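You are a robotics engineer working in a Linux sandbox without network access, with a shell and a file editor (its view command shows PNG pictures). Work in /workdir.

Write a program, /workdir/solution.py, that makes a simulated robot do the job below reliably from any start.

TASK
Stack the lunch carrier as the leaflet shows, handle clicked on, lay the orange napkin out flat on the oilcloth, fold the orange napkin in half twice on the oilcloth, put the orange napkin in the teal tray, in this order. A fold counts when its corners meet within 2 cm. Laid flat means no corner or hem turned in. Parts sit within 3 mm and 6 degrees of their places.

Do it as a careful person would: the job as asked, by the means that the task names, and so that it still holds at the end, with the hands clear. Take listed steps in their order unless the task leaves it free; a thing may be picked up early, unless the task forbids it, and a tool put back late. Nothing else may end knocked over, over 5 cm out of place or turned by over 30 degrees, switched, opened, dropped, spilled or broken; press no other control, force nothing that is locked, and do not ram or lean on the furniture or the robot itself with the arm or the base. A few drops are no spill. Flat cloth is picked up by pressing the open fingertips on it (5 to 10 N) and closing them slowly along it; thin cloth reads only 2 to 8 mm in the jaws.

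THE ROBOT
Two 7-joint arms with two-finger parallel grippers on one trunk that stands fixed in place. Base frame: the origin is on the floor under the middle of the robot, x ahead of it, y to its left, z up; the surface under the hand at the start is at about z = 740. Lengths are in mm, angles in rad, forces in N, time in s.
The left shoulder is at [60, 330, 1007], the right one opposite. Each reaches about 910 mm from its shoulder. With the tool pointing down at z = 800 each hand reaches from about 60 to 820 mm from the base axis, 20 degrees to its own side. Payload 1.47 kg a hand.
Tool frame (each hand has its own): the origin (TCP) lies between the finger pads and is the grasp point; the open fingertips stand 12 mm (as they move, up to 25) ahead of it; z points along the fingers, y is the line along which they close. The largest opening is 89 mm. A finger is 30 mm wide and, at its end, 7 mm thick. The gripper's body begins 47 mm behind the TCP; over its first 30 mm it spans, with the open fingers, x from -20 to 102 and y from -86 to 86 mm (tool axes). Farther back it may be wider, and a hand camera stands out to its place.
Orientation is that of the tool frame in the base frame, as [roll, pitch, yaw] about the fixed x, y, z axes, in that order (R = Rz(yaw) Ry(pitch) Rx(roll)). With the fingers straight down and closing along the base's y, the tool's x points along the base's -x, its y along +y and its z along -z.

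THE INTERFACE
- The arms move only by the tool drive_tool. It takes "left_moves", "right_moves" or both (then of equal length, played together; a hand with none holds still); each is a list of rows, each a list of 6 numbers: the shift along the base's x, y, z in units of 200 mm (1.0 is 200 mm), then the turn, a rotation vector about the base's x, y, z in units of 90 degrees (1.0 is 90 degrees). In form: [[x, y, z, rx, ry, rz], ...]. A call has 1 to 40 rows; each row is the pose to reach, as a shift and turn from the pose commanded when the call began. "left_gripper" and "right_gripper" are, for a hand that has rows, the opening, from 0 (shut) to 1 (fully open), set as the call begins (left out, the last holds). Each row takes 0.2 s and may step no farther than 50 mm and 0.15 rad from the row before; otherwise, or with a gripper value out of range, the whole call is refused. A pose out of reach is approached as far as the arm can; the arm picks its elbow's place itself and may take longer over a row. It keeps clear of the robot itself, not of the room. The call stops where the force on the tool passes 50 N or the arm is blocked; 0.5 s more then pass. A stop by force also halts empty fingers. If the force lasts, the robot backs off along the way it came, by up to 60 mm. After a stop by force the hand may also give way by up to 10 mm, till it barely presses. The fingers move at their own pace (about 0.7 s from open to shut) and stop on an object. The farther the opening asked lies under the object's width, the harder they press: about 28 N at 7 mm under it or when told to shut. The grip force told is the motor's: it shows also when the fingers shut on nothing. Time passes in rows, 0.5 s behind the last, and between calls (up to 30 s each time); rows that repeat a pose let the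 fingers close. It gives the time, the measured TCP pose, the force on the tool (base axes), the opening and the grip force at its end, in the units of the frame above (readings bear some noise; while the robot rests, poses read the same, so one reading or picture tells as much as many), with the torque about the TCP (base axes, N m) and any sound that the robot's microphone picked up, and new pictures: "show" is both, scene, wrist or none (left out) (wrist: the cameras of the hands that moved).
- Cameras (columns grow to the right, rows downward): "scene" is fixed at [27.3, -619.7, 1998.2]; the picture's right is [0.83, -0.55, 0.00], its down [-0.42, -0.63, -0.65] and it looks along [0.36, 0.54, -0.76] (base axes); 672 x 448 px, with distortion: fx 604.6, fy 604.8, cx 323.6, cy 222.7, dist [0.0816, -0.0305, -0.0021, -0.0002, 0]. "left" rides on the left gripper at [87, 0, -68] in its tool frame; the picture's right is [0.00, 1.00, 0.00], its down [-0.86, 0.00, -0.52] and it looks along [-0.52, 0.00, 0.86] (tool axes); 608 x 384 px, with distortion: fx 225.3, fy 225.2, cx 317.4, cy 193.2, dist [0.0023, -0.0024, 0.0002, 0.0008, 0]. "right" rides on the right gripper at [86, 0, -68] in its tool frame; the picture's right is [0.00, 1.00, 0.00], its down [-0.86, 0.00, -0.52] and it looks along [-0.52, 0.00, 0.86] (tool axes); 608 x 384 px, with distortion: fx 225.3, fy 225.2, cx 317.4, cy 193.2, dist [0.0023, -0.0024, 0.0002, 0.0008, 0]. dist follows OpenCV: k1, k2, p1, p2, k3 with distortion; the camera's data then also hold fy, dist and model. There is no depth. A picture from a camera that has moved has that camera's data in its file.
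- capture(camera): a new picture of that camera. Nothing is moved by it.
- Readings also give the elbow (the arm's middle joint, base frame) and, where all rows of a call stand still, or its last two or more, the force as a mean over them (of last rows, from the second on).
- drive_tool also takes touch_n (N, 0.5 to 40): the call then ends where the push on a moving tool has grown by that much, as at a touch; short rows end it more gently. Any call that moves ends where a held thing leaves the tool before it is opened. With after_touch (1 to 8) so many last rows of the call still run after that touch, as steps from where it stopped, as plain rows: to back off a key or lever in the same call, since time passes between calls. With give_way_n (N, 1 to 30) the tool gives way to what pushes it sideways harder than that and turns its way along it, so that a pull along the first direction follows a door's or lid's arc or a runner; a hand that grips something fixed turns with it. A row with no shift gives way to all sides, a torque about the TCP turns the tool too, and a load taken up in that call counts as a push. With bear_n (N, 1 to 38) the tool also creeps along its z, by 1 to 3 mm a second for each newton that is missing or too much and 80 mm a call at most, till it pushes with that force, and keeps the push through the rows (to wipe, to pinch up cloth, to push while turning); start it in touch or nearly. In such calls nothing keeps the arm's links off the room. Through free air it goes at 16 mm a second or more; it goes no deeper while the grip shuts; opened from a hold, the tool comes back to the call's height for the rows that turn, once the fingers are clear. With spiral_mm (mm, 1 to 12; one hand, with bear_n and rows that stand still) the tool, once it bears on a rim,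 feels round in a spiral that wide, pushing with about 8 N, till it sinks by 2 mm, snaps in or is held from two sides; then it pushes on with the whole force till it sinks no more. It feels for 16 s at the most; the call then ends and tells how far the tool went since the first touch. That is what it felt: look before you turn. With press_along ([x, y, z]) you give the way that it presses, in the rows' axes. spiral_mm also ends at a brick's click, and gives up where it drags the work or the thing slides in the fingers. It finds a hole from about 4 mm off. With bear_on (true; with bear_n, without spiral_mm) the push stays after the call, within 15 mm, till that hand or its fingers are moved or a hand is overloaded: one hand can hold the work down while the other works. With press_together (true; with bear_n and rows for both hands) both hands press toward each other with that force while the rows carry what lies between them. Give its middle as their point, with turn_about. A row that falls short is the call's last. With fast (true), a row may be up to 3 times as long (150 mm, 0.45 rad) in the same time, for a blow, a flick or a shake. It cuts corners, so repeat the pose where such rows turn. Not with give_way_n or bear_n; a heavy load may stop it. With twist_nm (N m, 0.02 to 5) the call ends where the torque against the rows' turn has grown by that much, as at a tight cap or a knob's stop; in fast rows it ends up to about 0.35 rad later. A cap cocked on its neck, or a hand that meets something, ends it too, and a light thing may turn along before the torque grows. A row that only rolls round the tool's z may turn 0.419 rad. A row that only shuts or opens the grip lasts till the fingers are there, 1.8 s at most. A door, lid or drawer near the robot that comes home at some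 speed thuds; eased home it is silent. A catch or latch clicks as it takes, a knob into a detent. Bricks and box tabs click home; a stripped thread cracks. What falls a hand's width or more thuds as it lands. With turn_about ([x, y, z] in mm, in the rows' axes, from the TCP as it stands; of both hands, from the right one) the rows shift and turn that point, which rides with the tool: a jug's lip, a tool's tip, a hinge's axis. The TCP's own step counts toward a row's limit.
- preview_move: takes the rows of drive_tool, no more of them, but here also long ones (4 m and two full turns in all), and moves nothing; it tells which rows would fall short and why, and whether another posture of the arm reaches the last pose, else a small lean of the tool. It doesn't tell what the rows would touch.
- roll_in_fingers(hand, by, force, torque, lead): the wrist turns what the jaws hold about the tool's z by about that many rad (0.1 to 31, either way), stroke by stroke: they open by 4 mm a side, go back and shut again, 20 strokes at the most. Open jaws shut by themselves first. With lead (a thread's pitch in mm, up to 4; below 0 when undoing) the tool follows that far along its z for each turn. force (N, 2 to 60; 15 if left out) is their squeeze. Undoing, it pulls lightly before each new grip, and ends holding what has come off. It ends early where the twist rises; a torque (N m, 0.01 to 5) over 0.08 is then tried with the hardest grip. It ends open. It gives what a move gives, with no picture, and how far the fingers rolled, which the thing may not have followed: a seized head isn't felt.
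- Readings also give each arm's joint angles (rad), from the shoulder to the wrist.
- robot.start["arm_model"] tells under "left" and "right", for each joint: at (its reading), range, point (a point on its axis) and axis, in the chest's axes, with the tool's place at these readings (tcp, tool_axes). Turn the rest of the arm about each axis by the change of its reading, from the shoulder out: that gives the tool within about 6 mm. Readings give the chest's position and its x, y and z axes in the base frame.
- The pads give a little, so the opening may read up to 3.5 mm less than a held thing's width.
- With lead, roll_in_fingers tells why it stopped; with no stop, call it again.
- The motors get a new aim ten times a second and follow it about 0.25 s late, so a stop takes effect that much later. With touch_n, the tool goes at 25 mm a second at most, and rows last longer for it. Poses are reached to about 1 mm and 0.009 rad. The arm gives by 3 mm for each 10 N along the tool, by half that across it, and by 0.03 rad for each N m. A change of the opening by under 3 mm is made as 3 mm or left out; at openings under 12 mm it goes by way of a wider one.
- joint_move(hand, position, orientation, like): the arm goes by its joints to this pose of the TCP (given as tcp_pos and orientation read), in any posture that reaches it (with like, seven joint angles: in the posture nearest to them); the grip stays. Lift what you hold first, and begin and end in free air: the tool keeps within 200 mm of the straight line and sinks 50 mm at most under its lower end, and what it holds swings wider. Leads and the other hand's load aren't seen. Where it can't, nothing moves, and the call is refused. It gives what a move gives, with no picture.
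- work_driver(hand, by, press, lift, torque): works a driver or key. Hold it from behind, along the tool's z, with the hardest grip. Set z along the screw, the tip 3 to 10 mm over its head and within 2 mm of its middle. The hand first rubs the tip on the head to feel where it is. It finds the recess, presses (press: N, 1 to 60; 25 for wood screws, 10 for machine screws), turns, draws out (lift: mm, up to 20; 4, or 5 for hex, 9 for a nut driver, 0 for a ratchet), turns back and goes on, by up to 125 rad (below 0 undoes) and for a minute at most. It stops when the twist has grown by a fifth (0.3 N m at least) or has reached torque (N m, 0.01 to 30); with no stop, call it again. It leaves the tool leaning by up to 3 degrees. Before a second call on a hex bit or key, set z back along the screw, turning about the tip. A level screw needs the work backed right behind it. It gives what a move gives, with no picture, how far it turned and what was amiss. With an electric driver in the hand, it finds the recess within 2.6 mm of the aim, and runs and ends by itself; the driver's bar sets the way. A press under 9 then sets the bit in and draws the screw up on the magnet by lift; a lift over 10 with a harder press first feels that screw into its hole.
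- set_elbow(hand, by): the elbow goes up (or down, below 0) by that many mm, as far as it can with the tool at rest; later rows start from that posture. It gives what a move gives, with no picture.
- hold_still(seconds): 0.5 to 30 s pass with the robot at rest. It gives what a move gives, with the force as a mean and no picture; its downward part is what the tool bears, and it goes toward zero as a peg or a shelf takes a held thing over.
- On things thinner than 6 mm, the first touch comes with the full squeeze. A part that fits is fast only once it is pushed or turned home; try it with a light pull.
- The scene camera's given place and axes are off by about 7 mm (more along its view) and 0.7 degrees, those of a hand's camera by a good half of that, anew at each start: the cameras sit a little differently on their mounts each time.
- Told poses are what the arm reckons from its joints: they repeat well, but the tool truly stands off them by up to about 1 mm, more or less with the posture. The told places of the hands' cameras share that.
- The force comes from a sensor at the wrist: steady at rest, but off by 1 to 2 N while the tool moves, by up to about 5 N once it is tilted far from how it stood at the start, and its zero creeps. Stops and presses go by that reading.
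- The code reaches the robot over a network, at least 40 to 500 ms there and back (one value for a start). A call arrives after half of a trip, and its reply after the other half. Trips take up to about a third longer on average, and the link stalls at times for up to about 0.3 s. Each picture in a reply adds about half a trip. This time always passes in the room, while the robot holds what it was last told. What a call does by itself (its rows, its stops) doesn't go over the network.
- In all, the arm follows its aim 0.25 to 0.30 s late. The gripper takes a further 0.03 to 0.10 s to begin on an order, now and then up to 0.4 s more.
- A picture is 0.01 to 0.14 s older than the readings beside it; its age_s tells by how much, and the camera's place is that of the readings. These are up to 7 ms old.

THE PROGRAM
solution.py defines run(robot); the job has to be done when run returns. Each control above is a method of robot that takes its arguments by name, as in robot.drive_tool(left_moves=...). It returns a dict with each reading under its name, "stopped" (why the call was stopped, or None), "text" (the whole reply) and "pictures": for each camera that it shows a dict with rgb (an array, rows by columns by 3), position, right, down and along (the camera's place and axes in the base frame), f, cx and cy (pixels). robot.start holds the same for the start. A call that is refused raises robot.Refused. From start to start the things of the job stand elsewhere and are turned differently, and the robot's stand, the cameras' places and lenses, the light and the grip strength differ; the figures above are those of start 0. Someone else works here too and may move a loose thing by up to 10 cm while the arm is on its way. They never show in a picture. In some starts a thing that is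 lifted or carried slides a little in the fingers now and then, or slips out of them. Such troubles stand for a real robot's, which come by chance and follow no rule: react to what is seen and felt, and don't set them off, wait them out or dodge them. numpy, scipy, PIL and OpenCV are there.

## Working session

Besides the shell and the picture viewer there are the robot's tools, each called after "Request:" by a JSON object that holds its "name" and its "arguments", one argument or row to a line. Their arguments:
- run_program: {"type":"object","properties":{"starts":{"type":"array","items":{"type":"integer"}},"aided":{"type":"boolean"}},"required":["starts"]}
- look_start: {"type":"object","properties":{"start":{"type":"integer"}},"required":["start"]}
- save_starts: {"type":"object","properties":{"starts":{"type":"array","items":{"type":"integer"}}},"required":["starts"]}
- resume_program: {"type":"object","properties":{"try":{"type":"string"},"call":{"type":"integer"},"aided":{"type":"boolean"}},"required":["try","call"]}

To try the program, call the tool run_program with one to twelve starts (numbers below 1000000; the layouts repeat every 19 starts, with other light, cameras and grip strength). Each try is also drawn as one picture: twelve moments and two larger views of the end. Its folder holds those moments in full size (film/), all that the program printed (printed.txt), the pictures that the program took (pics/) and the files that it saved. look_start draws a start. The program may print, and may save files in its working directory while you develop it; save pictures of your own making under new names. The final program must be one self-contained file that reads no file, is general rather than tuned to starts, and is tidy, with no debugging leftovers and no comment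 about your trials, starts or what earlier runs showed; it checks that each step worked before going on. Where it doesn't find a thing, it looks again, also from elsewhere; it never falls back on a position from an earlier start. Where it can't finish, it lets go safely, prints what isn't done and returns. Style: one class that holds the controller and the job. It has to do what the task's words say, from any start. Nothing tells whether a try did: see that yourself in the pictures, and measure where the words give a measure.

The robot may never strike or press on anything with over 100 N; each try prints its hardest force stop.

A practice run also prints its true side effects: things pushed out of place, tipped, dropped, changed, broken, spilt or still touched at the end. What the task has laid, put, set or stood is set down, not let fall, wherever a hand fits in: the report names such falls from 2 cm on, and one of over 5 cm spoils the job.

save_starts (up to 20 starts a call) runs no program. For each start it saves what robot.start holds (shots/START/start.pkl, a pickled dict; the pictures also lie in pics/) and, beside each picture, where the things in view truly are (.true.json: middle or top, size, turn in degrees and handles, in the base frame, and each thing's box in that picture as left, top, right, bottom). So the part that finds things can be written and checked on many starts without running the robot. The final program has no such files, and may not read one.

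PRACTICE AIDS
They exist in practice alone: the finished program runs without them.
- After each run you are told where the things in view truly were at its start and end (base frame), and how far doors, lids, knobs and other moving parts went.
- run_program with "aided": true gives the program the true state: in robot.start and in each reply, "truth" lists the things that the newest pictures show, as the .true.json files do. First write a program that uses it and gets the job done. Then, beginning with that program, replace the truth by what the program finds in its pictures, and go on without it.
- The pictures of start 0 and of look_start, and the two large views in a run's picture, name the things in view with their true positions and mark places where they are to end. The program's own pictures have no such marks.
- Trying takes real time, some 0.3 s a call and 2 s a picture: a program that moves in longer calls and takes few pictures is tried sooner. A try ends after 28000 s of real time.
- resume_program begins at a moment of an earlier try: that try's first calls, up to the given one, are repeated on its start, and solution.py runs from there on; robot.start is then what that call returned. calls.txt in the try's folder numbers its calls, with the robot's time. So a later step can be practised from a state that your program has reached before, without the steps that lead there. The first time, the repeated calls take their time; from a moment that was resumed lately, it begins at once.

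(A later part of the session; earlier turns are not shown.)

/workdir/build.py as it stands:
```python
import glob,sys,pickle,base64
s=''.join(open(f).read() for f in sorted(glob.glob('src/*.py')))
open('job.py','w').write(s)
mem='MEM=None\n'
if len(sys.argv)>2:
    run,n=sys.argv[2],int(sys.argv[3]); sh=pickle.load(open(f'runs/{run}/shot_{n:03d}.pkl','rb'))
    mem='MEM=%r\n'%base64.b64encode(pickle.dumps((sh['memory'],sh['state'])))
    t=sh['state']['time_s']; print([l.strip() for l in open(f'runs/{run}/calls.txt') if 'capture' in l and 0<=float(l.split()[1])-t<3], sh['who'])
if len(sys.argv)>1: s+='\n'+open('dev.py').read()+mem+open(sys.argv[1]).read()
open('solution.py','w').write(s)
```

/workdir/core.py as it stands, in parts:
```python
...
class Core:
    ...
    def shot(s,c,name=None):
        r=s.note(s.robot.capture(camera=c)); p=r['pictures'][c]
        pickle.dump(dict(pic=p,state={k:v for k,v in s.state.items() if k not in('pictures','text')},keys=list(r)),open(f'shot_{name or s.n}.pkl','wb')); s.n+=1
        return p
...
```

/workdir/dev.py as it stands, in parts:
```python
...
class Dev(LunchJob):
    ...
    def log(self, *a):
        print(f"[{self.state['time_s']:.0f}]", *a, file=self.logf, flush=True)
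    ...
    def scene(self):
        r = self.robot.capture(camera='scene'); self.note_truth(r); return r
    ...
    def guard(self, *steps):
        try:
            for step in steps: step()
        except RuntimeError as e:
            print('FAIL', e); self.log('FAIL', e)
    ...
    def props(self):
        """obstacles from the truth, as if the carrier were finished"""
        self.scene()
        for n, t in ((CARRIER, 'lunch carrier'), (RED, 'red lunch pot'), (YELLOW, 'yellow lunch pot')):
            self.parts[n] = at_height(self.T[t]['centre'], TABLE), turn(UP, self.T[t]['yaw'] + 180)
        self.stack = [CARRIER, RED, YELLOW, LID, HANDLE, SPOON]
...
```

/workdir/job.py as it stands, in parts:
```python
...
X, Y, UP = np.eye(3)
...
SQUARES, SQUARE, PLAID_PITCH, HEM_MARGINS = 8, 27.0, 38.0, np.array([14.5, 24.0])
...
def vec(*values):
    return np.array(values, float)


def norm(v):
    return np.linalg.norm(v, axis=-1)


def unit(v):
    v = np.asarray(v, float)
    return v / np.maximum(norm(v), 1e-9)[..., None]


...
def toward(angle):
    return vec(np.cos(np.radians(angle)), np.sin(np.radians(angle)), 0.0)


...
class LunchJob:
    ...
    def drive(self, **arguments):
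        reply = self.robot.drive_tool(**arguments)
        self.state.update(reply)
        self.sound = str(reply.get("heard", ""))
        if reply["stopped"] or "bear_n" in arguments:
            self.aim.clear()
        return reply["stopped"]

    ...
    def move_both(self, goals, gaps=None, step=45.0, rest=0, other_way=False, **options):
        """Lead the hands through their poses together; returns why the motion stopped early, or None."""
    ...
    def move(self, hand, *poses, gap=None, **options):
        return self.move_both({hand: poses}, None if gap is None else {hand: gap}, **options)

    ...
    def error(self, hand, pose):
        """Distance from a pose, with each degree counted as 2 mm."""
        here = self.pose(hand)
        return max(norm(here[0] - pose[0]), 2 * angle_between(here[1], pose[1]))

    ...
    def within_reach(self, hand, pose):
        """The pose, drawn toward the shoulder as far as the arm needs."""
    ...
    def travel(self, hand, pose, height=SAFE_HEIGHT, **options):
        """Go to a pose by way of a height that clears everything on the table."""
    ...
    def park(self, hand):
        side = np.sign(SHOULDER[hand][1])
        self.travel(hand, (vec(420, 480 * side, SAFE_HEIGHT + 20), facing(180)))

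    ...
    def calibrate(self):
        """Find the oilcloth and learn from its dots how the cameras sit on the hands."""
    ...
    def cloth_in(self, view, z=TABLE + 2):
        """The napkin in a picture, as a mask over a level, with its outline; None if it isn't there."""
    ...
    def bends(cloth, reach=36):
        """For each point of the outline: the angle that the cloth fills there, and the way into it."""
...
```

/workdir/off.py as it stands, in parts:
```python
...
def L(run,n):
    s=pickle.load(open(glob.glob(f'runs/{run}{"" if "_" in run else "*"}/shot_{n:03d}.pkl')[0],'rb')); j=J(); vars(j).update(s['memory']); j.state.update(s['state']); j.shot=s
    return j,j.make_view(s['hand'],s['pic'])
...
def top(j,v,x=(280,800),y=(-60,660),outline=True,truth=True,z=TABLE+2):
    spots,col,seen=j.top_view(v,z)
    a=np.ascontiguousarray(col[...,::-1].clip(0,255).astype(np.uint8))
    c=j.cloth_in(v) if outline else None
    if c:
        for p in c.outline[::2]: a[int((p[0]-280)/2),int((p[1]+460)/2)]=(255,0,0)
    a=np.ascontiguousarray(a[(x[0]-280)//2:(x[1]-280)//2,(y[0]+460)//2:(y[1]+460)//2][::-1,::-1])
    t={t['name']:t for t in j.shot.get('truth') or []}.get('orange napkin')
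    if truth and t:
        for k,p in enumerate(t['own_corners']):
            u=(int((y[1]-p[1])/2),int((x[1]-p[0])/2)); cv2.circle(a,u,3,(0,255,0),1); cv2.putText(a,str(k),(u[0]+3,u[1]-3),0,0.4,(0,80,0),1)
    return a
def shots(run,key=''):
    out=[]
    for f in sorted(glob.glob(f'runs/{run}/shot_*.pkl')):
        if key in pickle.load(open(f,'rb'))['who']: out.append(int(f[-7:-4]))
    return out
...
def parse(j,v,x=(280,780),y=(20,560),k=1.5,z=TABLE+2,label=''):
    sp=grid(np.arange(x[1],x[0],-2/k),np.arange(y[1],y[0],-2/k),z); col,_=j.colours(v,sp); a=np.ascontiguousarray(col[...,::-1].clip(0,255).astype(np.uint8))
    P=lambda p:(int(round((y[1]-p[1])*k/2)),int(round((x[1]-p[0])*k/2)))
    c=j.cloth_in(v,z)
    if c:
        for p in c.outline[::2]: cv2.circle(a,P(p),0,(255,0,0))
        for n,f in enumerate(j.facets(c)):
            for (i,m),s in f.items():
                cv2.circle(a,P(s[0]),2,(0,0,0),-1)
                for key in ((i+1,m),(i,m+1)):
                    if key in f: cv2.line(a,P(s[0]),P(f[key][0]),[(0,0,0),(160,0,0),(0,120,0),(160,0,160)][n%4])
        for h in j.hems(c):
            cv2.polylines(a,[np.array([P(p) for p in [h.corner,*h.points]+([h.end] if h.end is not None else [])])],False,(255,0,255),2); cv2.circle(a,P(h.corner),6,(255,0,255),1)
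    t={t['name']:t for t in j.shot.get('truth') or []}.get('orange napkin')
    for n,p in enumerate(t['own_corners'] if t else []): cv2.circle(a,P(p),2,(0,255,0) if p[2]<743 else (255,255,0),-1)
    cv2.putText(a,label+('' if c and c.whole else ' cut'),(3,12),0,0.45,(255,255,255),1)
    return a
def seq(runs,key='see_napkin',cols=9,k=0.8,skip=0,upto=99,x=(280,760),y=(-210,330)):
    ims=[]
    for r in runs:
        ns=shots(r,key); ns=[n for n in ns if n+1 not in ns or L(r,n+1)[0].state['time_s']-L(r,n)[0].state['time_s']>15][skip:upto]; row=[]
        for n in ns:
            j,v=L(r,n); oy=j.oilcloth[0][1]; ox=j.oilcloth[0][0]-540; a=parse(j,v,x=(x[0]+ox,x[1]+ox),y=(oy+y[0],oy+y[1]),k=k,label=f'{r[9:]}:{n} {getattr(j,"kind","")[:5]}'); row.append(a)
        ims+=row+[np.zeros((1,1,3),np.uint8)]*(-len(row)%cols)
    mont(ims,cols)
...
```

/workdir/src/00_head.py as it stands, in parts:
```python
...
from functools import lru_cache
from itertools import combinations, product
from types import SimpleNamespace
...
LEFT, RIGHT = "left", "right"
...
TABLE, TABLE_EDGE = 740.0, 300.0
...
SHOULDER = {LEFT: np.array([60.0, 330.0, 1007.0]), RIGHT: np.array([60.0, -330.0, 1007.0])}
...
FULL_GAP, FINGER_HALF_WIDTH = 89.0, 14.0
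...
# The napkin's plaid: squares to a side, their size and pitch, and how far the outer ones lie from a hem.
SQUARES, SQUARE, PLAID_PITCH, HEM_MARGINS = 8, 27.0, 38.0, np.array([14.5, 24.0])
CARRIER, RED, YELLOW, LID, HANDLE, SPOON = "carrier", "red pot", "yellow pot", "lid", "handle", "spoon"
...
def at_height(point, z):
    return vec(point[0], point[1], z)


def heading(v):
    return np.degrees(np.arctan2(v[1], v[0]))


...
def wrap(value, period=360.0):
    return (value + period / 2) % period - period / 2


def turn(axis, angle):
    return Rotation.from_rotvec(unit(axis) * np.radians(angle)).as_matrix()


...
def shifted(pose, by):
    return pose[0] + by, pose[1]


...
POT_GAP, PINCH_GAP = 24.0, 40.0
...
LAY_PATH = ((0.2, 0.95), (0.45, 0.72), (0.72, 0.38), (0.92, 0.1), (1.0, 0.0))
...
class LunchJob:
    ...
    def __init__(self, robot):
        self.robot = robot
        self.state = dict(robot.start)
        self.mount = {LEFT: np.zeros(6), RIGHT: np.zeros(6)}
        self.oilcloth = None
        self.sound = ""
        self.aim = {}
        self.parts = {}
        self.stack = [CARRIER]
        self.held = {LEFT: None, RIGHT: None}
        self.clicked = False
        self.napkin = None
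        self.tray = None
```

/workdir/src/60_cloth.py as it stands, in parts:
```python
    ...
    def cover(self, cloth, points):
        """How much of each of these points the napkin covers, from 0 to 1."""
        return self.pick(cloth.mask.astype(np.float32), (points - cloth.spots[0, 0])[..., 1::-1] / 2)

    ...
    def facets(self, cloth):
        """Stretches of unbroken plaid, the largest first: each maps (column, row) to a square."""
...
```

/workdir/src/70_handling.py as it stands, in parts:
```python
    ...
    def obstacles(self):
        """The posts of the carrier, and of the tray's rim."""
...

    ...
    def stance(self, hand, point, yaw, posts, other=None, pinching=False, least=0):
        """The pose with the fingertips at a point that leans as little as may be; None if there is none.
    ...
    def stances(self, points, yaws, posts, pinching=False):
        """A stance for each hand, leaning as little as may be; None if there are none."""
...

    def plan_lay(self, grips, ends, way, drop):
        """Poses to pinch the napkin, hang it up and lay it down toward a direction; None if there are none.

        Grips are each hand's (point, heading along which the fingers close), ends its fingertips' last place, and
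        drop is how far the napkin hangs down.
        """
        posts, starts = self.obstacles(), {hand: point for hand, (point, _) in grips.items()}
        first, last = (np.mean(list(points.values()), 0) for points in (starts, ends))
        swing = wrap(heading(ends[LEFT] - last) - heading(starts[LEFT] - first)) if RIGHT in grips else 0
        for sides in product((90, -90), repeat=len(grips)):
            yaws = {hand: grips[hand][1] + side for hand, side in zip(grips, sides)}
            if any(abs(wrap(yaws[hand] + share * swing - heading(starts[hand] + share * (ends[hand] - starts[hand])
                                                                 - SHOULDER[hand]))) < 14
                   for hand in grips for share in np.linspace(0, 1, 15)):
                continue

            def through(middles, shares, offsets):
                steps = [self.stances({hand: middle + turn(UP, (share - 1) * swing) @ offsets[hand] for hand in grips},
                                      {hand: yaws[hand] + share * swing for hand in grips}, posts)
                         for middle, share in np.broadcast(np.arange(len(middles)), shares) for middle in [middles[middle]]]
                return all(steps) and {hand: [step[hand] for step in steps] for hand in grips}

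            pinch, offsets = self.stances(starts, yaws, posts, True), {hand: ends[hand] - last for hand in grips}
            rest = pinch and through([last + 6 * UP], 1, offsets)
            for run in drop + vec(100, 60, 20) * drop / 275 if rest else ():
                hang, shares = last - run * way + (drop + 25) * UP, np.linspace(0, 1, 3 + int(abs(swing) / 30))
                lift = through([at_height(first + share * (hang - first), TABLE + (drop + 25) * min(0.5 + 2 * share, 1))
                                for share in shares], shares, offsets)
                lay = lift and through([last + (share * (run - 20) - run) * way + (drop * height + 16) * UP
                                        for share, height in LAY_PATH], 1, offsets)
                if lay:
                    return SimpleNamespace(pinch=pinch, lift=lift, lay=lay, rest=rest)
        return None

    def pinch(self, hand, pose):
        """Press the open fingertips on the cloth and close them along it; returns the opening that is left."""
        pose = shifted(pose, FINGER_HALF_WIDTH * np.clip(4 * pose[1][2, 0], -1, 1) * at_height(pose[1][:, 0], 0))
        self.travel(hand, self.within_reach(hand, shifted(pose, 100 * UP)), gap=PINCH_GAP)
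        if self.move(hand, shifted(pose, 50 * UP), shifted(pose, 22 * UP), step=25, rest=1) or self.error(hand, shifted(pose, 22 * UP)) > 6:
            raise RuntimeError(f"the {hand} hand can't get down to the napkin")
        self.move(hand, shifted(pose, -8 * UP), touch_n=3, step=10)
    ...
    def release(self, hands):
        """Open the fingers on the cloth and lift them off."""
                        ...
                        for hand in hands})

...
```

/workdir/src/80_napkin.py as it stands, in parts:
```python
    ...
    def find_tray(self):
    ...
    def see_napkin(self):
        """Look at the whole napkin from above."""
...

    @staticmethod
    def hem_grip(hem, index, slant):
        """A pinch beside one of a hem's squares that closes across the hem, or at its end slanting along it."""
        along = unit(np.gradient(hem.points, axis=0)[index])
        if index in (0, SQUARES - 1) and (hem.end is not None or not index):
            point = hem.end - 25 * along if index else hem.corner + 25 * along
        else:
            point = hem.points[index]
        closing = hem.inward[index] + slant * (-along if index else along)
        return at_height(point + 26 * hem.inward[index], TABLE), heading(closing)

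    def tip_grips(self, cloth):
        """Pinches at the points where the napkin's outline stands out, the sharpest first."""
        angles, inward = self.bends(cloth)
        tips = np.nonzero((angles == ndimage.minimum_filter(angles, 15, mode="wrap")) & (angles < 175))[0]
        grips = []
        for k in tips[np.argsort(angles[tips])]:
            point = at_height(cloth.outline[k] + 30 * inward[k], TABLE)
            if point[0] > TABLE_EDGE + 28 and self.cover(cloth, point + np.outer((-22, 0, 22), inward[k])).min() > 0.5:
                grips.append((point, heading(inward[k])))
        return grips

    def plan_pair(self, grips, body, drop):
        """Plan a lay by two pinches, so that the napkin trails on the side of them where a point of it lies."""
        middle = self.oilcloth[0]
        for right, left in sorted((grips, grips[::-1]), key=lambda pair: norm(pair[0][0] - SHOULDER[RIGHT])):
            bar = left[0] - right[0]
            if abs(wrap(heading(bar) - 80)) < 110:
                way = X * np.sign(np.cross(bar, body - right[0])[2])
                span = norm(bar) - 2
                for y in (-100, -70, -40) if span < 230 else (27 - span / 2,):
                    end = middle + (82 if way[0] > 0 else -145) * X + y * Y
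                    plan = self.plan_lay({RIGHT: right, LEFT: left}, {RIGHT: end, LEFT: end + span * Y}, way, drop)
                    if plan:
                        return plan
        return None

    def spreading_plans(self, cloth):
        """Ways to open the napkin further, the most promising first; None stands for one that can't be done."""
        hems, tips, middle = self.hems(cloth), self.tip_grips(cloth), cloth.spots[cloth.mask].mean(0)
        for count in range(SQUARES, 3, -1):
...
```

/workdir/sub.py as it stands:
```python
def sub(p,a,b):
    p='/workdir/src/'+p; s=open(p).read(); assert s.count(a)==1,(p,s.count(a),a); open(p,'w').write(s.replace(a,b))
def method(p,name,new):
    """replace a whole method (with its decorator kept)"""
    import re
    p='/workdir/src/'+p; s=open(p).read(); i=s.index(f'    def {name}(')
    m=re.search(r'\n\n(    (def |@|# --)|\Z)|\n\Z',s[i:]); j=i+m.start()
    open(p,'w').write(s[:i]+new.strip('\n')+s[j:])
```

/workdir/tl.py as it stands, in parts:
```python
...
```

```bash
cd /workdir; python - <<'E'
from sub import *
method('60_cloth.py','hems','''
    def follow(self, cloth, point, along, inward):
        """The point up to which the napkin's edge runs on straight from a point of it."""
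        line = point + np.arange(0, 240, 3)[:, None] * along
        straight = (self.cover(cloth, line + 8 * inward) > 0.5) & (self.cover(cloth, line - 10 * inward) < 0.5)
        return line[max(int(np.cumprod(straight).sum()), 1) - 1] + 1.5 * along

    def hems(self, cloth):
        """The edges of the napkin that run along its plaid; a fold may look like one.

        Each has points with the cloth to their left, their distances from the first one, the share of it that has
        a hem's margin, and how many of its ends are corners.
        """
        hems = []
        for facet, quarter in product(self.facets(cloth), range(4)):
            rows = {}
            for key, square in facet.items():
                margin = self.margin(cloth, square, quarter)
                if margin > 0:
                    out = toward(square[1] + 90 * quarter)
                    rows.setdefault(key[quarter % 2], []).append((square[0] + margin * out, out, margin))
            for row in (row for row in rows.values() if len(row) > 1):
                along = np.cross(UP, unit(sum(out for _, out, _ in row)))
                points = np.array(sorted((point for point, _, _ in row), key=lambda point: point @ along))
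                ends = []
                for near, sense in ((points[:3][::-1], 1), (points[-3:], -1)):
                    way = unit(near[-1] - near[0])
                    ends.append(self.follow(cloth, near[-1], way, sense * np.cross(way, UP)))
                points = np.vstack([ends[0], points, ends[1]])
                marks = np.r_[0, np.cumsum(norm(np.diff(points, axis=0)))]
                true = (abs(vec(*(margin for _, _, margin in row))[:, None] - HEM_MARGINS) < 3.5).sum(0).max()
                hems.append(SimpleNamespace(points=points, marks=marks, along=along, true=min(true * PLAID_PITCH / marks[-1], 1)))
        for hem in hems:
            hem.corners = [any(abs(hem.along @ other.along) < 0.4 and norm(hem.points[end] - other.points[-1 - end]) < 36
                               for other in hems) for end in (0, -1)]
        return hems
''')
s=open('off.py').read()
a=s.index("        for h in j.hems(c):"); b=s.index("    t={t['name']:t for t in j.shot.get('truth') or []}.get('orange napkin')\n    for n,p")
s=s[:a]+"""        for h in j.hems(c):
            cv2.polylines(a,[np.array([P(p) for p in h.points])],False,(255,0,255) if h.true>0.7 else (0,0,255),2 if h.true>0.4 else 1)
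            for e,ok in zip((0,-1),h.corners):
                if ok: cv2.circle(a,P(h.points[e]),5,(255,0,255),1)
"""+s[b:]
open('off.py','w').write(s)
E
python -c "
from off import *
seq(['025_start%d'%k for k in (0,8,2,5,1,18,16)],cols=8,k=0.9,skip=1)
"
```

```text
(no output)
```

View /workdir/tmp/a.png

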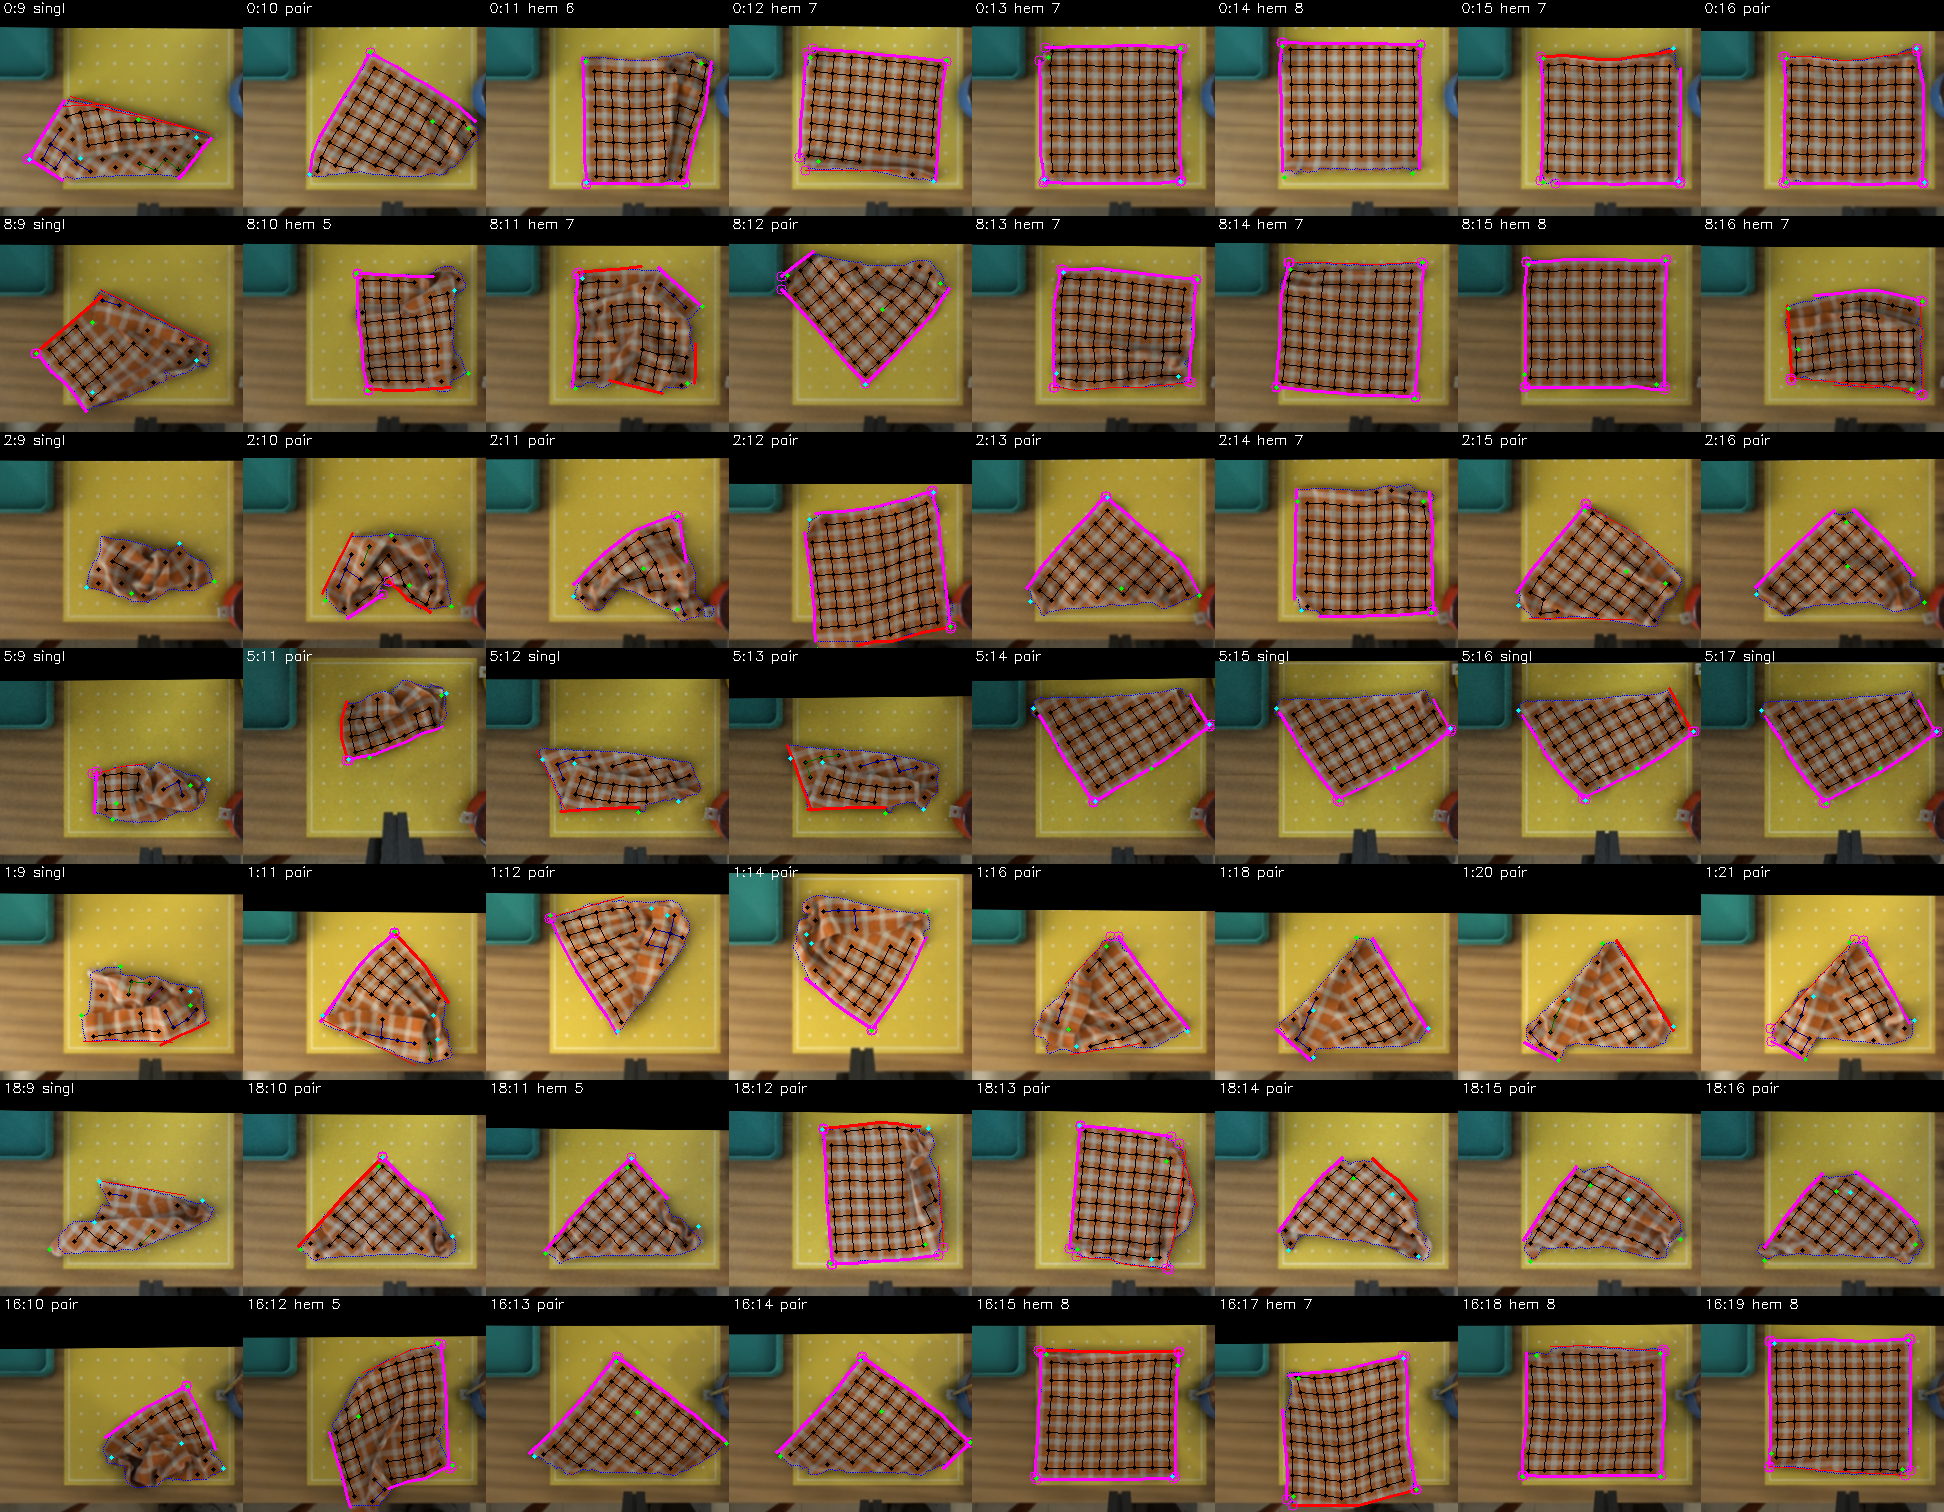

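```bash
cd /workdir; python - <<'E'
from sub import *
method('70_handling.py','plan_lay','''
    def plan_lay(self, grips, ends, way, drop):
        """Poses to pinch the napkin, hang it up and lay it down toward a direction; None if there are none.

        Ends are the fingertips' last places, and drop is how far the napkin hangs down from them.
        """
        posts = self.obstacles()
        first, last = np.mean([grip.held for grip in grips.values()], 0), np.mean(list(ends.values()), 0)
        swing = wrap(heading(ends[LEFT] - last) - heading(grips[LEFT].held - first)) if RIGHT in grips else 0

        def through(middles, yaws, shares=1, pinching=False):
            poses = {hand: [] for hand in grips}
            for middle, share in zip(middles, shares * np.ones(len(middles))):
                step = self.stances({hand: middle + turn(UP, (share - 1) * swing) @ (ends[hand] - last) for hand in grips},
                                    {hand: yaws[hand] + share * swing for hand in grips}, posts, pinching)
                if not step:
                    return None
                for hand in grips:
                    poses[hand].append(step[hand])
            return poses

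        def twists_through_stop(hand, yaw):
            return any(abs(wrap(yaw + share * swing - heading(grips[hand].held + share * (ends[hand] - grips[hand].held)
                                                              - SHOULDER[hand]))) < 14 for share in np.linspace(0, 1, 15))

        for sides in product((90, -90), repeat=len(grips)):
            yaws = {hand: grips[hand].angle + side for hand, side in zip(grips, sides)}
            if any(twists_through_stop(hand, yaws[hand]) for hand in grips):
                continue
            pinch = self.stances({hand: grip.point for hand, grip in grips.items()}, yaws, posts, True)
            rest = pinch and through([last + 5 * UP], yaws, pinching=self.ironing)
            for run in drop + vec(100, 60, 20) * drop / 275 if rest else ():
                hang, shares = last - run * way + (drop + 25) * UP, np.linspace(0, 1, 3 + int(abs(swing) / 30))
                lift = through([at_height(first + share * (hang - first), TABLE + (drop + 25) * min(0.5 + 2 * share, 1))
                                for share in shares], yaws, shares)
                back, high = self.landing[0]
                lay = lift and through([last + (share * (run + back) - run) * way + ((drop + 16 - high) * height + high) * UP
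                                        for share, height in LAY_PATH], yaws)
                if lay:
                    rest = {hand: [shifted(poses[0], x * way + (z - 5) * UP) for x, z in self.landing[1:]] for hand, poses in rest.items()}
                    return SimpleNamespace(grips=grips, pinch=pinch, lift=lift, lay=lay, rest=rest, stretch=0, way=way,
                                           outward={hand: turn(UP, swing) @ (grip.point - grip.held) for hand, grip in grips.items()})
        return None
''')
method('70_handling.py','pinch','''
    def pinch(self, hand, pose, slide):
        """Press the open fingertips on the cloth and close them along it, while the hand slides so far."""
        pose = shifted(pose, FINGER_HALF_WIDTH * np.clip(4 * pose[1][2, 0], -1, 1) * at_height(pose[1][:, 0], 0))
        above = shifted(pose, 22 * UP)
        self.travel(hand, self.within_reach(hand, shifted(pose, 100 * UP)), gap=PINCH_GAP)
        if self.move(hand, shifted(pose, 50 * UP), above, step=25, rest=1, touch_n=None) or self.error(hand, above) > 6:
            raise RuntimeError(f"the {hand} hand can't get down to the napkin")
        self.move(hand, shifted(pose, -8 * UP), touch_n=3, step=10)
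        self.rub({hand: slide}, (PINCH_GAP, 28, 16, 0), 6)
        return self.gap(hand)

    def rub(self, slides, gaps, force):
        """Press the fingertips on the table and take them through some openings, while the hands slide so far."""
        for gap, share in zip(gaps, np.diff(gaps, prepend=gaps[0]) / (gaps[-1] - gaps[0])):
            rows = {hand + "_moves": [[*(share * slide / 200), 0, 0, 0]] * 2 for hand, slide in slides.items()}
            self.drive(**rows, **{hand + "_gripper": gap / FULL_GAP for hand in slides}, bear_n=force, press_along=[0, 0, -1])
'''.replace(', touch_n=None',''))
method('70_handling.py','lay','''
    def draw_taut(self, plan):
        """Move the left hand aside till the hanging napkin pulls, and keep it so far out for the rest of a plan."""
        start = self.pose(LEFT)
        self.shift(LEFT, plan.stretch * Y, touch_n=3, step=15)
        gain = (self.pose(LEFT)[0] - start[0]) * Y - 10 * Y
        self.move(LEFT, shifted(start, gain))
        for poses in (plan.lay, plan.rest):
            poses[LEFT] = [shifted(pose, gain) for pose in poses[LEFT]]

    def lay(self, plan, layers=(1.5, 30)):
        """Carry out a plan; layers is the range of openings that a good pinch leaves."""
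        hands = []
        try:
            for hand in sorted(plan.pinch, reverse=True):
                hands.append(hand)
                grip = plan.grips[hand]
                if not layers[0] < self.pinch(hand, plan.pinch[hand], grip.held - grip.point) < layers[1]:
                    self.misses.append(grip.point)
                    raise RuntimeError(f"the {hand} hand didn't get a good hold of the napkin")
            self.misses = []
            for poses, options in ((plan.lift, dict(step=35, rest=8)), (plan.lay, dict(step=145, fast=True, rest=1)),
                                   (plan.rest, dict(step=12, rest=1))):
                if self.move_both(poses, **options) or any(self.error(hand, poses[hand][-1]) > 25 for hand in hands):
                    self.move_both(plan.rest, step=30)
                    raise RuntimeError("the napkin couldn't be laid down as planned")
                if poses is plan.lift and plan.stretch:
                    self.draw_taut(plan)
            if self.ironing:
                self.rub({hand: plan.outward[hand] * self.ironing for hand in hands}, (0, 14, 28, 42), 3)
        finally:
            self.release(hands)
''')
sub('00_head.py','''        self.tray = None
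''','''        self.tray = None
        self.misses = []
        self.last_held = None
        self.chance = np.random.default_rng(0)
        self.ironing, self.landing, self.style = 0, ((-20, 16), (0, 6)), 0
''')
s=open('src/80_napkin.py').read()
a=s.index('    @staticmethod\n    def hem_grip'); b=s.index('    @staticmethod\n    def hem_middle')
s=s[:a]+'''    @staticmethod
    def grip(point, closing, slide=PINCH_GAP / 2):
        """A pinch at a point; the hand slides along its closing direction, so the finger on that side stays put."""
        point = at_height(point, TABLE)
        return SimpleNamespace(point=point, angle=heading(closing), held=point + slide * unit(closing))

    def is_sound(self, cloth, grip):
        """Whether both fingers would come down on cloth, and not where a pinch has just failed."""
        return (grip.point[0] > TABLE_EDGE + 28 and all(norm(grip.point - miss) > 15 for miss in self.misses)
                and self.cover(cloth, grip.point + np.outer((-22, 0, 22), toward(grip.angle))).min() > 0.5)

    def hem_grip(self, hem, mark, slant):
        """A pinch so far along a hem that closes across it, or slanting along it by so many degrees."""
        before, point, after = (vec(*(np.interp(mark + k, hem.marks, values) for values in hem.points.T)) for k in (-30, 0, 30))
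        inward = np.cross(UP, unit(after - before))
        depth = np.interp(abs(slant), (0, 45, 90), (26, 23, 13))
        grip = self.grip(point + depth * inward, turn(UP, -slant) @ inward)
        grip.mark, grip.depth = mark + (grip.held - grip.point) @ unit(after - before), (grip.held - point) @ inward
        return grip

    def tip_grips(self, cloth):
        """Pinches at the points where the napkin's outline stands out, the sharpest first."""
        angles, inward = self.bends(cloth)
        tips = np.nonzero((angles == ndimage.minimum_filter(angles, 15, mode="wrap")) & (angles < 175))[0]
        options = [[self.grip(cloth.outline[k] + depth * inward[k], inward[k]) for depth in (30, 48)]
                   for k in tips[np.argsort(angles[tips])]]
        return [grip for grips in options for grip in [grip for grip in grips if self.is_sound(cloth, grip)][:1]]

    def hem_holds(self, cloth):
        """Pairs of pinches on a hem, the most promising first."""
        holds = []
        for hem in self.hems(cloth):
            length, merit = hem.marks[-1], 100 * hem.true + 30 * self.chance.random()
            if self.last_held is not None and abs(hem.points[:, 0] - self.last_held).mean() < 60:
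                merit -= 150
            for a, b, slant_a, slant_b in product(*2 * [(25, 42, 70, 105, 140)], *2 * [(0, 45, 90)]):
                if length - a - b > 135:
                    grips = self.hem_grip(hem, a, slant_a), self.hem_grip(hem, length - b, -slant_b)
                    corners = hem.corners[0] and a < 50, hem.corners[1] and b < 50
                    if all(self.is_sound(cloth, grip) for grip in grips):
                        odd = (slant_a != self.style) + (slant_b != self.style)
                        holds.append((merit + length - a - b + 50 * sum(corners) - 25 * odd, grips, corners,
                                      f"hem {length:.0f}/{hem.true:.1f} {a},{b} {slant_a},{slant_b} c{sum(corners)}"))
        return sorted(holds, key=lambda hold: -hold[0])

    def plan_hem_lay(self, grips, corners):
        """Plan a lay by two pinches on a hem that leaves the napkin in the middle of the oilcloth."""
        span, depth = grips[1].mark - grips[0].mark - 2, (grips[0].depth + grips[1].depth) / 2
        for sense in sorted((1, -1), key=lambda sense: norm(grips[::sense][0].point - SHOULDER[RIGHT])):
            right, left = grips[::sense]
            if abs(wrap(heading(left.point - right.point) - 80)) < 110:
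                spare = max(NAPKIN - 70 - span, 0) / 2
                y = 27 - span / 2 + spare * sense * (corners[1] - corners[0])
                for shift in (0, -35, -70) if spare > 15 else (0,):
                    end = self.oilcloth[0] + ((122 if sense > 0 else -184) - sense * depth, max(y + shift, -115), 0)
                    plan = self.plan_lay({RIGHT: right, LEFT: left}, {RIGHT: end, LEFT: end + span * Y}, sense * X,
                                         NAPKIN + 10 - depth + 2 * min(spare, 20))
                    if plan:
                        return plan
        return None

    def plan_tip_lay(self, grips):
        """Plan a lay by any two pinches, which are drawn apart while the napkin hangs."""
        for right, left in sorted((grips, grips[::-1]), key=lambda pair: norm(pair[0].point - SHOULDER[RIGHT])):
            end, span = self.oilcloth[0] + (-150, -100, 0), norm(left.held - right.held)
            plan = abs(wrap(heading(left.point - right.point) - 80)) < 110 and self.plan_lay(
                {RIGHT: right, LEFT: left}, {RIGHT: end, LEFT: end + span * Y}, -X, 280)
            if plan:
                plan.stretch = max(370 - span, 0)
                return plan
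        return None

    def spreading_plans(self, cloth):
        """Ways to open the napkin further, the most promising first; None stands for one that can't be done."""
        posts, tips = self.obstacles(), self.tip_grips(cloth)

        @lru_cache(None)
        def right_can(x, y, angle):
            return any(self.stance(RIGHT, vec(x, y, TABLE), angle + side, posts, pinching=True) for side in (90, -90))

        def shared(grips):
            return any(right_can(*grip.point[:2], grip.angle) for grip in grips)

        for merit, grips, corners, kind in islice((hold for hold in self.hem_holds(cloth) if hold[0] > 200 and shared(hold[1])), 40):
            self.kind = kind
            yield self.plan_hem_lay(grips, corners)
        for grips in sorted(combinations(tips, 2), key=lambda pair: 40 * self.chance.random() - norm(pair[0].held - pair[1].held)):
            if norm(grips[0].held - grips[1].held) > 130 and shared(grips):
                self.kind = f"pair {norm(grips[0].held - grips[1].held):.0f}"
                yield self.plan_tip_lay(grips)
        depths = ndimage.distance_transform_edt(cloth.mask)
        middle = cloth.spots[np.unravel_index(depths.argmax(), depths.shape)]
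        for grip in tips[:max(3 - len(self.misses), 0)] + [self.grip(middle, toward(180 * self.chance.random()))] + tips:
            self.kind = "single"
            yield self.plan_lay({LEFT: grip}, {LEFT: self.oilcloth[0] + (-90, -100, 0)}, -Y, 390)

    def flat_corners(self, cloth):
        return None

    def spread(self):
        cloth = self.see_napkin()
        if self.flat_corners(cloth):
            return True
        plan = next(filter(None, self.spreading_plans(cloth)), None)
        if not plan:
            raise RuntimeError("no hand can get at the napkin")
        if RIGHT in plan.pinch:
            self.park(LEFT)
        self.lay(plan)
        self.napkin = self.oilcloth[0] - 30 * X
        self.last_held = self.tips(LEFT)[0] + 20 * plan.way[0] if plan.way[0] else None

'''+s[b:]
open('src/80_napkin.py','w').write(s)
sub('00_head.py','from itertools import combinations, product','from itertools import combinations, islice, product')
sub('00_head.py','SQUARES, SQUARE, PLAID_PITCH','NAPKIN = 305.0\nSQUARES, SQUARE, PLAID_PITCH')
E
cat > t1.py <<'E'
from off import *
import sys,time
ims=[]
for r in sys.argv[1:]:
    for n in shots(r,'see_napkin'):
        j,v=L(r,n); c=j.cloth_in(v)
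        if not c or not c.whole: continue
        j.ironing=1; j.style=(0,45,90)[n%3]
        t=time.time(); k=0
        for p in j.spreading_plans(c):
            k+=1
            if p: break
        O=j.oilcloth[0]
        print(r[4:],n,j.style,k,'%.1fs'%(time.time()-t),p and (j.kind,p.way[0],{h[0]:((g.point-O)[:2].astype(int).tolist(),round(np.degrees(np.arccos(min(1,-p.pinch[h][1][2,2]))))) for h,g in p.grips.items()}))
E
python t1.py 025_start{0,8,2,5,1,18,16}
```

```text
start0 8 90 1 0.1s ('single', np.float64(-0.0), {'l': ([-99, 464], 0)})
start0 9 0 1 0.2s ('hem 323/0.1 42,25 0,0 c0', np.float64(1.0), {'r': ([-90, -86], 0), 'l': ([-32, 163], 0)})
start0 10 45 1 0.3s ('hem 308/0.9 25,25 45,45 c1', np.float64(-1.0), {'r': ([-148, 157], 35), 'l': ([70, 40], 0)})
start0 11 90 1 0.5s ('hem 282/0.9 25,25 90,90 c1', np.float64(-1.0), {'r': ([-162, 95], 15), 'l': ([68, 102], 0)})
start0 12 0 1 0.2s ('hem 299/0.9 25,25 0,0 c2', np.float64(1.0), {'r': ([61, -123], 5), 'l': ([85, 122], 0)})
start0 13 45 1 0.4s ('hem 305/1.0 25,25 45,45 c2', np.float64(-1.0), {'r': ([-160, -105], 0), 'l': ([-162, 146], 0)})
start0 14 90 1 0.3s ('hem 306/1.0 25,25 90,90 c2', np.float64(1.0), {'r': ([109, -99], 30), 'l': ([113, 157], 0)})
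start0 15 0 1 0.3s ('hem 276/1.0 25,25 0,0 c2', np.float64(-1.0), {'r': ([-161, -135], 0), 'l': ([-161, 90], 0)})
start0 16 45 1 0.3s ('hem 305/0.9 25,25 45,45 c2', np.float64(-1.0), {'r': ([-164, -137], 0), 'l': ([-164, 117], 0)})
start8 8 90 1 0.1s ('single', np.float64(-0.0), {'l': ([-141, 364], 0)})
start8 9 0 2 0.3s ('hem 271/0.1 25,42 0,0 c0', np.float64(1.0), {'r': ([-75, -101], 0), 'l': ([15, 81], 0)})
start8 10 45 1 0.5s ('hem 260/1.0 25,25 45,45 c2', np.float64(-1.0), {'r': ([-136, 35], 0), 'l': ([66, 53], 0)})
start8 11 90 17 15.6s ('hem 251/1.0 25,25 0,0 c1', np.float64(-1.0), {'r': ([-136, 110], 40), 'l': ([65, 103], 0)})
start8 12 0 3 1.3s ('hem 279/1.0 42,25 0,0 c2', np.float64(-1.0), {'r': ([-114, 25], 20), 'l': ([44, 166], 0)})
start8 13 45 1 0.3s ('hem 299/0.9 25,25 45,45 c2', np.float64(1.0), {'r': ([60, -139], 5), 'l': ([79, 105], 0)})
start8 14 90 2 0.5s ('hem 296/1.0 25,25 90,90 c2', np.float64(1.0), {'r': ([-155, -102], 0), 'l': ([89, -118], 0)})
start8 15 0 1 0.3s ('hem 311/0.9 25,25 0,0 c2', np.float64(-1.0), {'r': ([-137, -105], 0), 'l': ([-134, 157], 0)})
start8 16 45 1 0.2s ('hem 243/0.8 25,25 45,45 c1', np.float64(1.0), {'r': ([15, -130], 0), 'l': ([23, 52], 0)})
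start2 8 90 1 0.1s ('single', np.float64(-0.0), {'l': ([-152, 243], 0)})
start2 9 0 1 0.2s ('pair 188', np.float64(-1.0), {'r': ([-90, -105], 0), 'l': ([-106, 112], 0)})
start2 10 45 1 0.2s ('pair 174', np.float64(-1.0), {'r': ([-39, -68], 5), 'l': ([-138, 118], 0)})
start2 11 90 17 1.1s ('hem 277/0.8 25,70 90,90 c1', np.float64(1.0), {'r': ([15, -69], 15), 'l': ([-75, 78], 0)})
start2 12 0 4 1.3s ('hem 309/0.7 25,25 45,0 c2', np.float64(-1.0), {'r': ([61, -100], 20), 'l': ([-192, -134], 10)})
start2 13 45 5 0.8s ('hem 304/1.0 70,25 45,45 c1', np.float64(1.0), {'r': ([-93, -121], 0), 'l': ([43, 28], 0)})
start2 14 90 59 25.7s ('pair 233', np.float64(-1.0), {'r': ([-160, 37], 15), 'l': ([74, -93], 0)})
start2 15 0 2 0.6s ('hem 239/0.3 25,25 45,0 c1', np.float64(1.0), {'r': ([-75, -114], 0), 'l': ([26, 40], 0)})
start2 16 45 1 0.2s ('hem 247/0.9 25,25 90,45 c0', np.float64(1.0), {'r': ([20, 44], 40), 'l': ([-123, 176], 0)})
start5 8 90 1 0.1s ('single', np.float64(-0.0), {'l': ([-79, 237], 0)})
start5 9 0 1 0.2s ('pair 159', np.float64(-1.0), {'r': ([-85, -90], 0), 'l': ([-77, 96], 0)})
start5 11 90 17 25.6s ('single', np.float64(-0.0), {'l': ([0, 83], 0)})
start5 12 0 4 0.6s ('pair 246', np.float64(-1.0), {'r': ([-89, -93], 0), 'l': ([-31, 153], 0)})
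start5 13 45 1 0.2s ('pair 258', np.float64(-1.0), {'r': ([-108, -96], 0), 'l': ([-17, 175], 0)})
start5 14 90 50 4.6s ('single', np.float64(-0.0), {'l': ([-88, 52], 0)})
start5 15 0 53 13.3s ('pair 132', np.float64(-1.0), {'r': ([-85, 50], 25), 'l': ([39, 129], 0)})
start5 16 45 69 16.8s ('single', np.float64(-0.0), {'l': ([99, -121], 0)})
start5 17 90 55 10.2s ('single', np.float64(-0.0), {'l': ([97, -120], 0)})
start1 8 90 1 0.1s ('single', np.float64(-0.0), {'l': ([-72, 183], 0)})
start1 9 0 2 9.9s ('pair 193', np.float64(-1.0), {'r': ([-115, -98], 0), 'l': ([-148, 122], 0)})
start1 11 90 1 0.2s ('hem 259/0.7 25,25 90,90 c1', np.float64(1.0), {'r': ([42, 4], 35), 'l': ([-115, 134], 0)})
start1 12 0 1 0.3s ('hem 295/1.0 25,25 0,0 c1', np.float64(-1.0), {'r': ([-120, 31], 15), 'l': ([87, 155], 0)})
start1 14 90 3 0.9s ('hem 242/0.9 42,25 90,90 c1', np.float64(1.0), {'r': ([-107, 1], 10), 'l': ([42, -85], 0)})
start1 16 45 1 0.2s ('hem 258/0.7 25,25 45,45 c1', np.float64(1.0), {'r': ([-139, -117], 0), 'l': ([26, 9], 0)})
start1 18 0 7 1.4s ('hem 242/0.8 25,42 45,0 c0', np.float64(1.0), {'r': ([-141, -110], 0), 'l': ([7, -17], 0)})
start1 20 90 1 0.2s ('hem 239/0.6 25,25 90,90 c0', np.float64(1.0), {'r': ([-135, -124], 0), 'l': ([23, -23], 0)})
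start1 21 0 1 0.2s ('hem 272/0.1 25,25 90,0 c2', np.float64(1.0), {'r': ([26, -2], 30), 'l': ([-143, 140], 0)})
start18 8 90 1 0.1s ('single', np.float64(-0.0), {'l': ([-110, 433], 0)})
start18 9 0 1 0.2s ('pair 258', np.float64(-1.0), {'r': ([-74, -115], 0), 'l': ([-137, 173], 0)})
start18 10 45 1 0.2s ('hem 272/0.7 25,25 90,45 c1', np.float64(1.0), {'r': ([23, 29], 35), 'l': ([-145, 174], 0)})
start18 11 90 1 0.2s ('hem 284/0.9 25,25 90,90 c1', np.float64(1.0), {'r': ([21, 17], 35), 'l': ([-149, 175], 0)})
start18 12 0 1 0.3s ('hem 301/0.9 25,25 0,45 c2', np.float64(-1.0), {'r': ([-162, 81], 20), 'l': ([87, 92], 0)})
start18 13 45 26 18.4s ('hem 204/0.9 42,25 45,0 c2', np.float64(1.0), {'r': ([78, -67], 25), 'l': ([91, 67], 0)})
start18 14 90 1 0.2s ('pair 279', np.float64(-1.0), {'r': ([-144, -108], 0), 'l': ([-126, 163], 0)})
start18 15 0 4 1.8s ('pair 281', np.float64(-1.0), {'r': ([-107, -136], 0), 'l': ([-146, 163], 0)})
start18 16 45 5 0.7s ('hem 209/0.9 25,25 90,90 c0', np.float64(1.0), {'r': ([-13, 68], 40), 'l': ([-137, 164], 0)})
start16 8 90 1 0.2s ('pair 145', np.float64(-1.0), {'r': ([-62, 190], 40), 'l': ([-150, 339], 0)})
start16 10 45 1 2.9s ('hem 216/0.9 25,25 45,45 c1', np.float64(1.0), {'r': ([-10, -72], 0), 'l': ([-97, 63], 15)})
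start16 12 0 3 0.5s ('hem 275/0.8 25,25 0,45 c2', np.float64(-1.0), {'r': ([85, -88], 5), 'l': ([-137, -99], 0)})
start16 13 45 3 0.4s ('hem 306/1.0 42,25 45,45 c1', np.float64(1.0), {'r': ([-95, -157], 15), 'l': ([52, 29], 0)})
start16 14 90 1 0.3s ('hem 307/1.0 25,25 90,90 c2', np.float64(1.0), {'r': ([-97, -176], 30), 'l': ([61, 22], 0)})
start16 15 0 1 0.3s ('hem 305/0.9 25,25 0,0 c2', np.float64(-1.0), {'r': ([-158, -90], 0), 'l': ([-160, 162], 0)})
start16 17 90 2 1.3s ('hem 296/1.0 25,42 90,90 c2', np.float64(1.0), {'r': ([-186, -98], 0), 'l': ([42, -81], 30)})
start16 18 0 1 0.3s ('hem 308/1.0 25,25 0,0 c2', np.float64(-1.0), {'r': ([-151, -96], 0), 'l': ([-152, 160], 0)})
start16 19 45 1 0.3s ('hem 308/1.0 25,25 45,45 c2', np.float64(1.0), {'r': ([101, -108], 5), 'l': ([99, 150], 0)})
```

```bash
cd /workdir; python - <<'E'
from sub import *
sub('80_napkin.py','holds.append((merit + length - a - b + 50','holds.append((merit + (length - a - b) * (0.5 + hem.true / 2) + 50')
sub('80_napkin.py','100 * hem.true + 30 * self.chance.random()','60 * hem.true + 30 * self.chance.random()')
sub('80_napkin.py','if hold[0] > 200 and shared(hold[1])), 40)','if hold[0] > 150 and shared(hold[1])), 30)')
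E
cat >> dev.py <<'E'
    def rub(self, slides, *a):
        try: super().rub(slides, *a)
        except self.robot.Refused as e:
            self.log('REFUSED rub', e)
            for h in slides: super().rub({h: slides[h]}, *a)
    def record(self, tag):
        self.scene(); t = self.T['orange napkin']; c = np.array(t['own_corners'])
        self.log('REC', tag, '|', self.kind, '|', self.note, '| open', t['lies_open'], 'top %.0f' % t['top_z'], 'sides', norm(c - np.roll(c, -1, 0)).astype(int).tolist(), '| shot', self.count)
    def attempt(self, step):
        try: return step()
        except (RuntimeError, self.robot.Refused) as e:
            self.note += ' !' + str(e)[:60]; self.log('TROUBLE', e)
            if self.loud: print('Trouble', e)
    loud = True
E
cat > exp.py <<'E'
BASE=((-20,16),(0,5)); BACK=((-40,45),(-62,8),(0,5)); DOWNL=((10,45),(0,4))
VARS=dict(B=(0,BACK,0),C=(0,DOWNL,1.5),D=(45,BASE,0),E=(45,DOWNL,1),F=(90,BASE,0),G=(90,BASE,1))
def run(robot):
    j=Dev(robot); j.loud=False
    def main():
        j.calibrate(); j.props(); j.find_tray()
        rng=np.random.default_rng(int(j.pose(LEFT)[0].sum()*1000+j.state['time_s']*1000)); order=list(rng.permutation(list(VARS)))+list(rng.permutation(list(VARS)))
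        for k,name in enumerate(order):
            j.note=''; j.style,j.landing,j.ironing=VARS[name]
            j.attempt(j.spread); j.record(f"{k} {name} {'+' if j.last_held and j.last_held>j.oilcloth[0][0] else '-'}")
        j.see_napkin()
    j.guard(main)
E
python build.py exp.py
```

```text
(no output)
```

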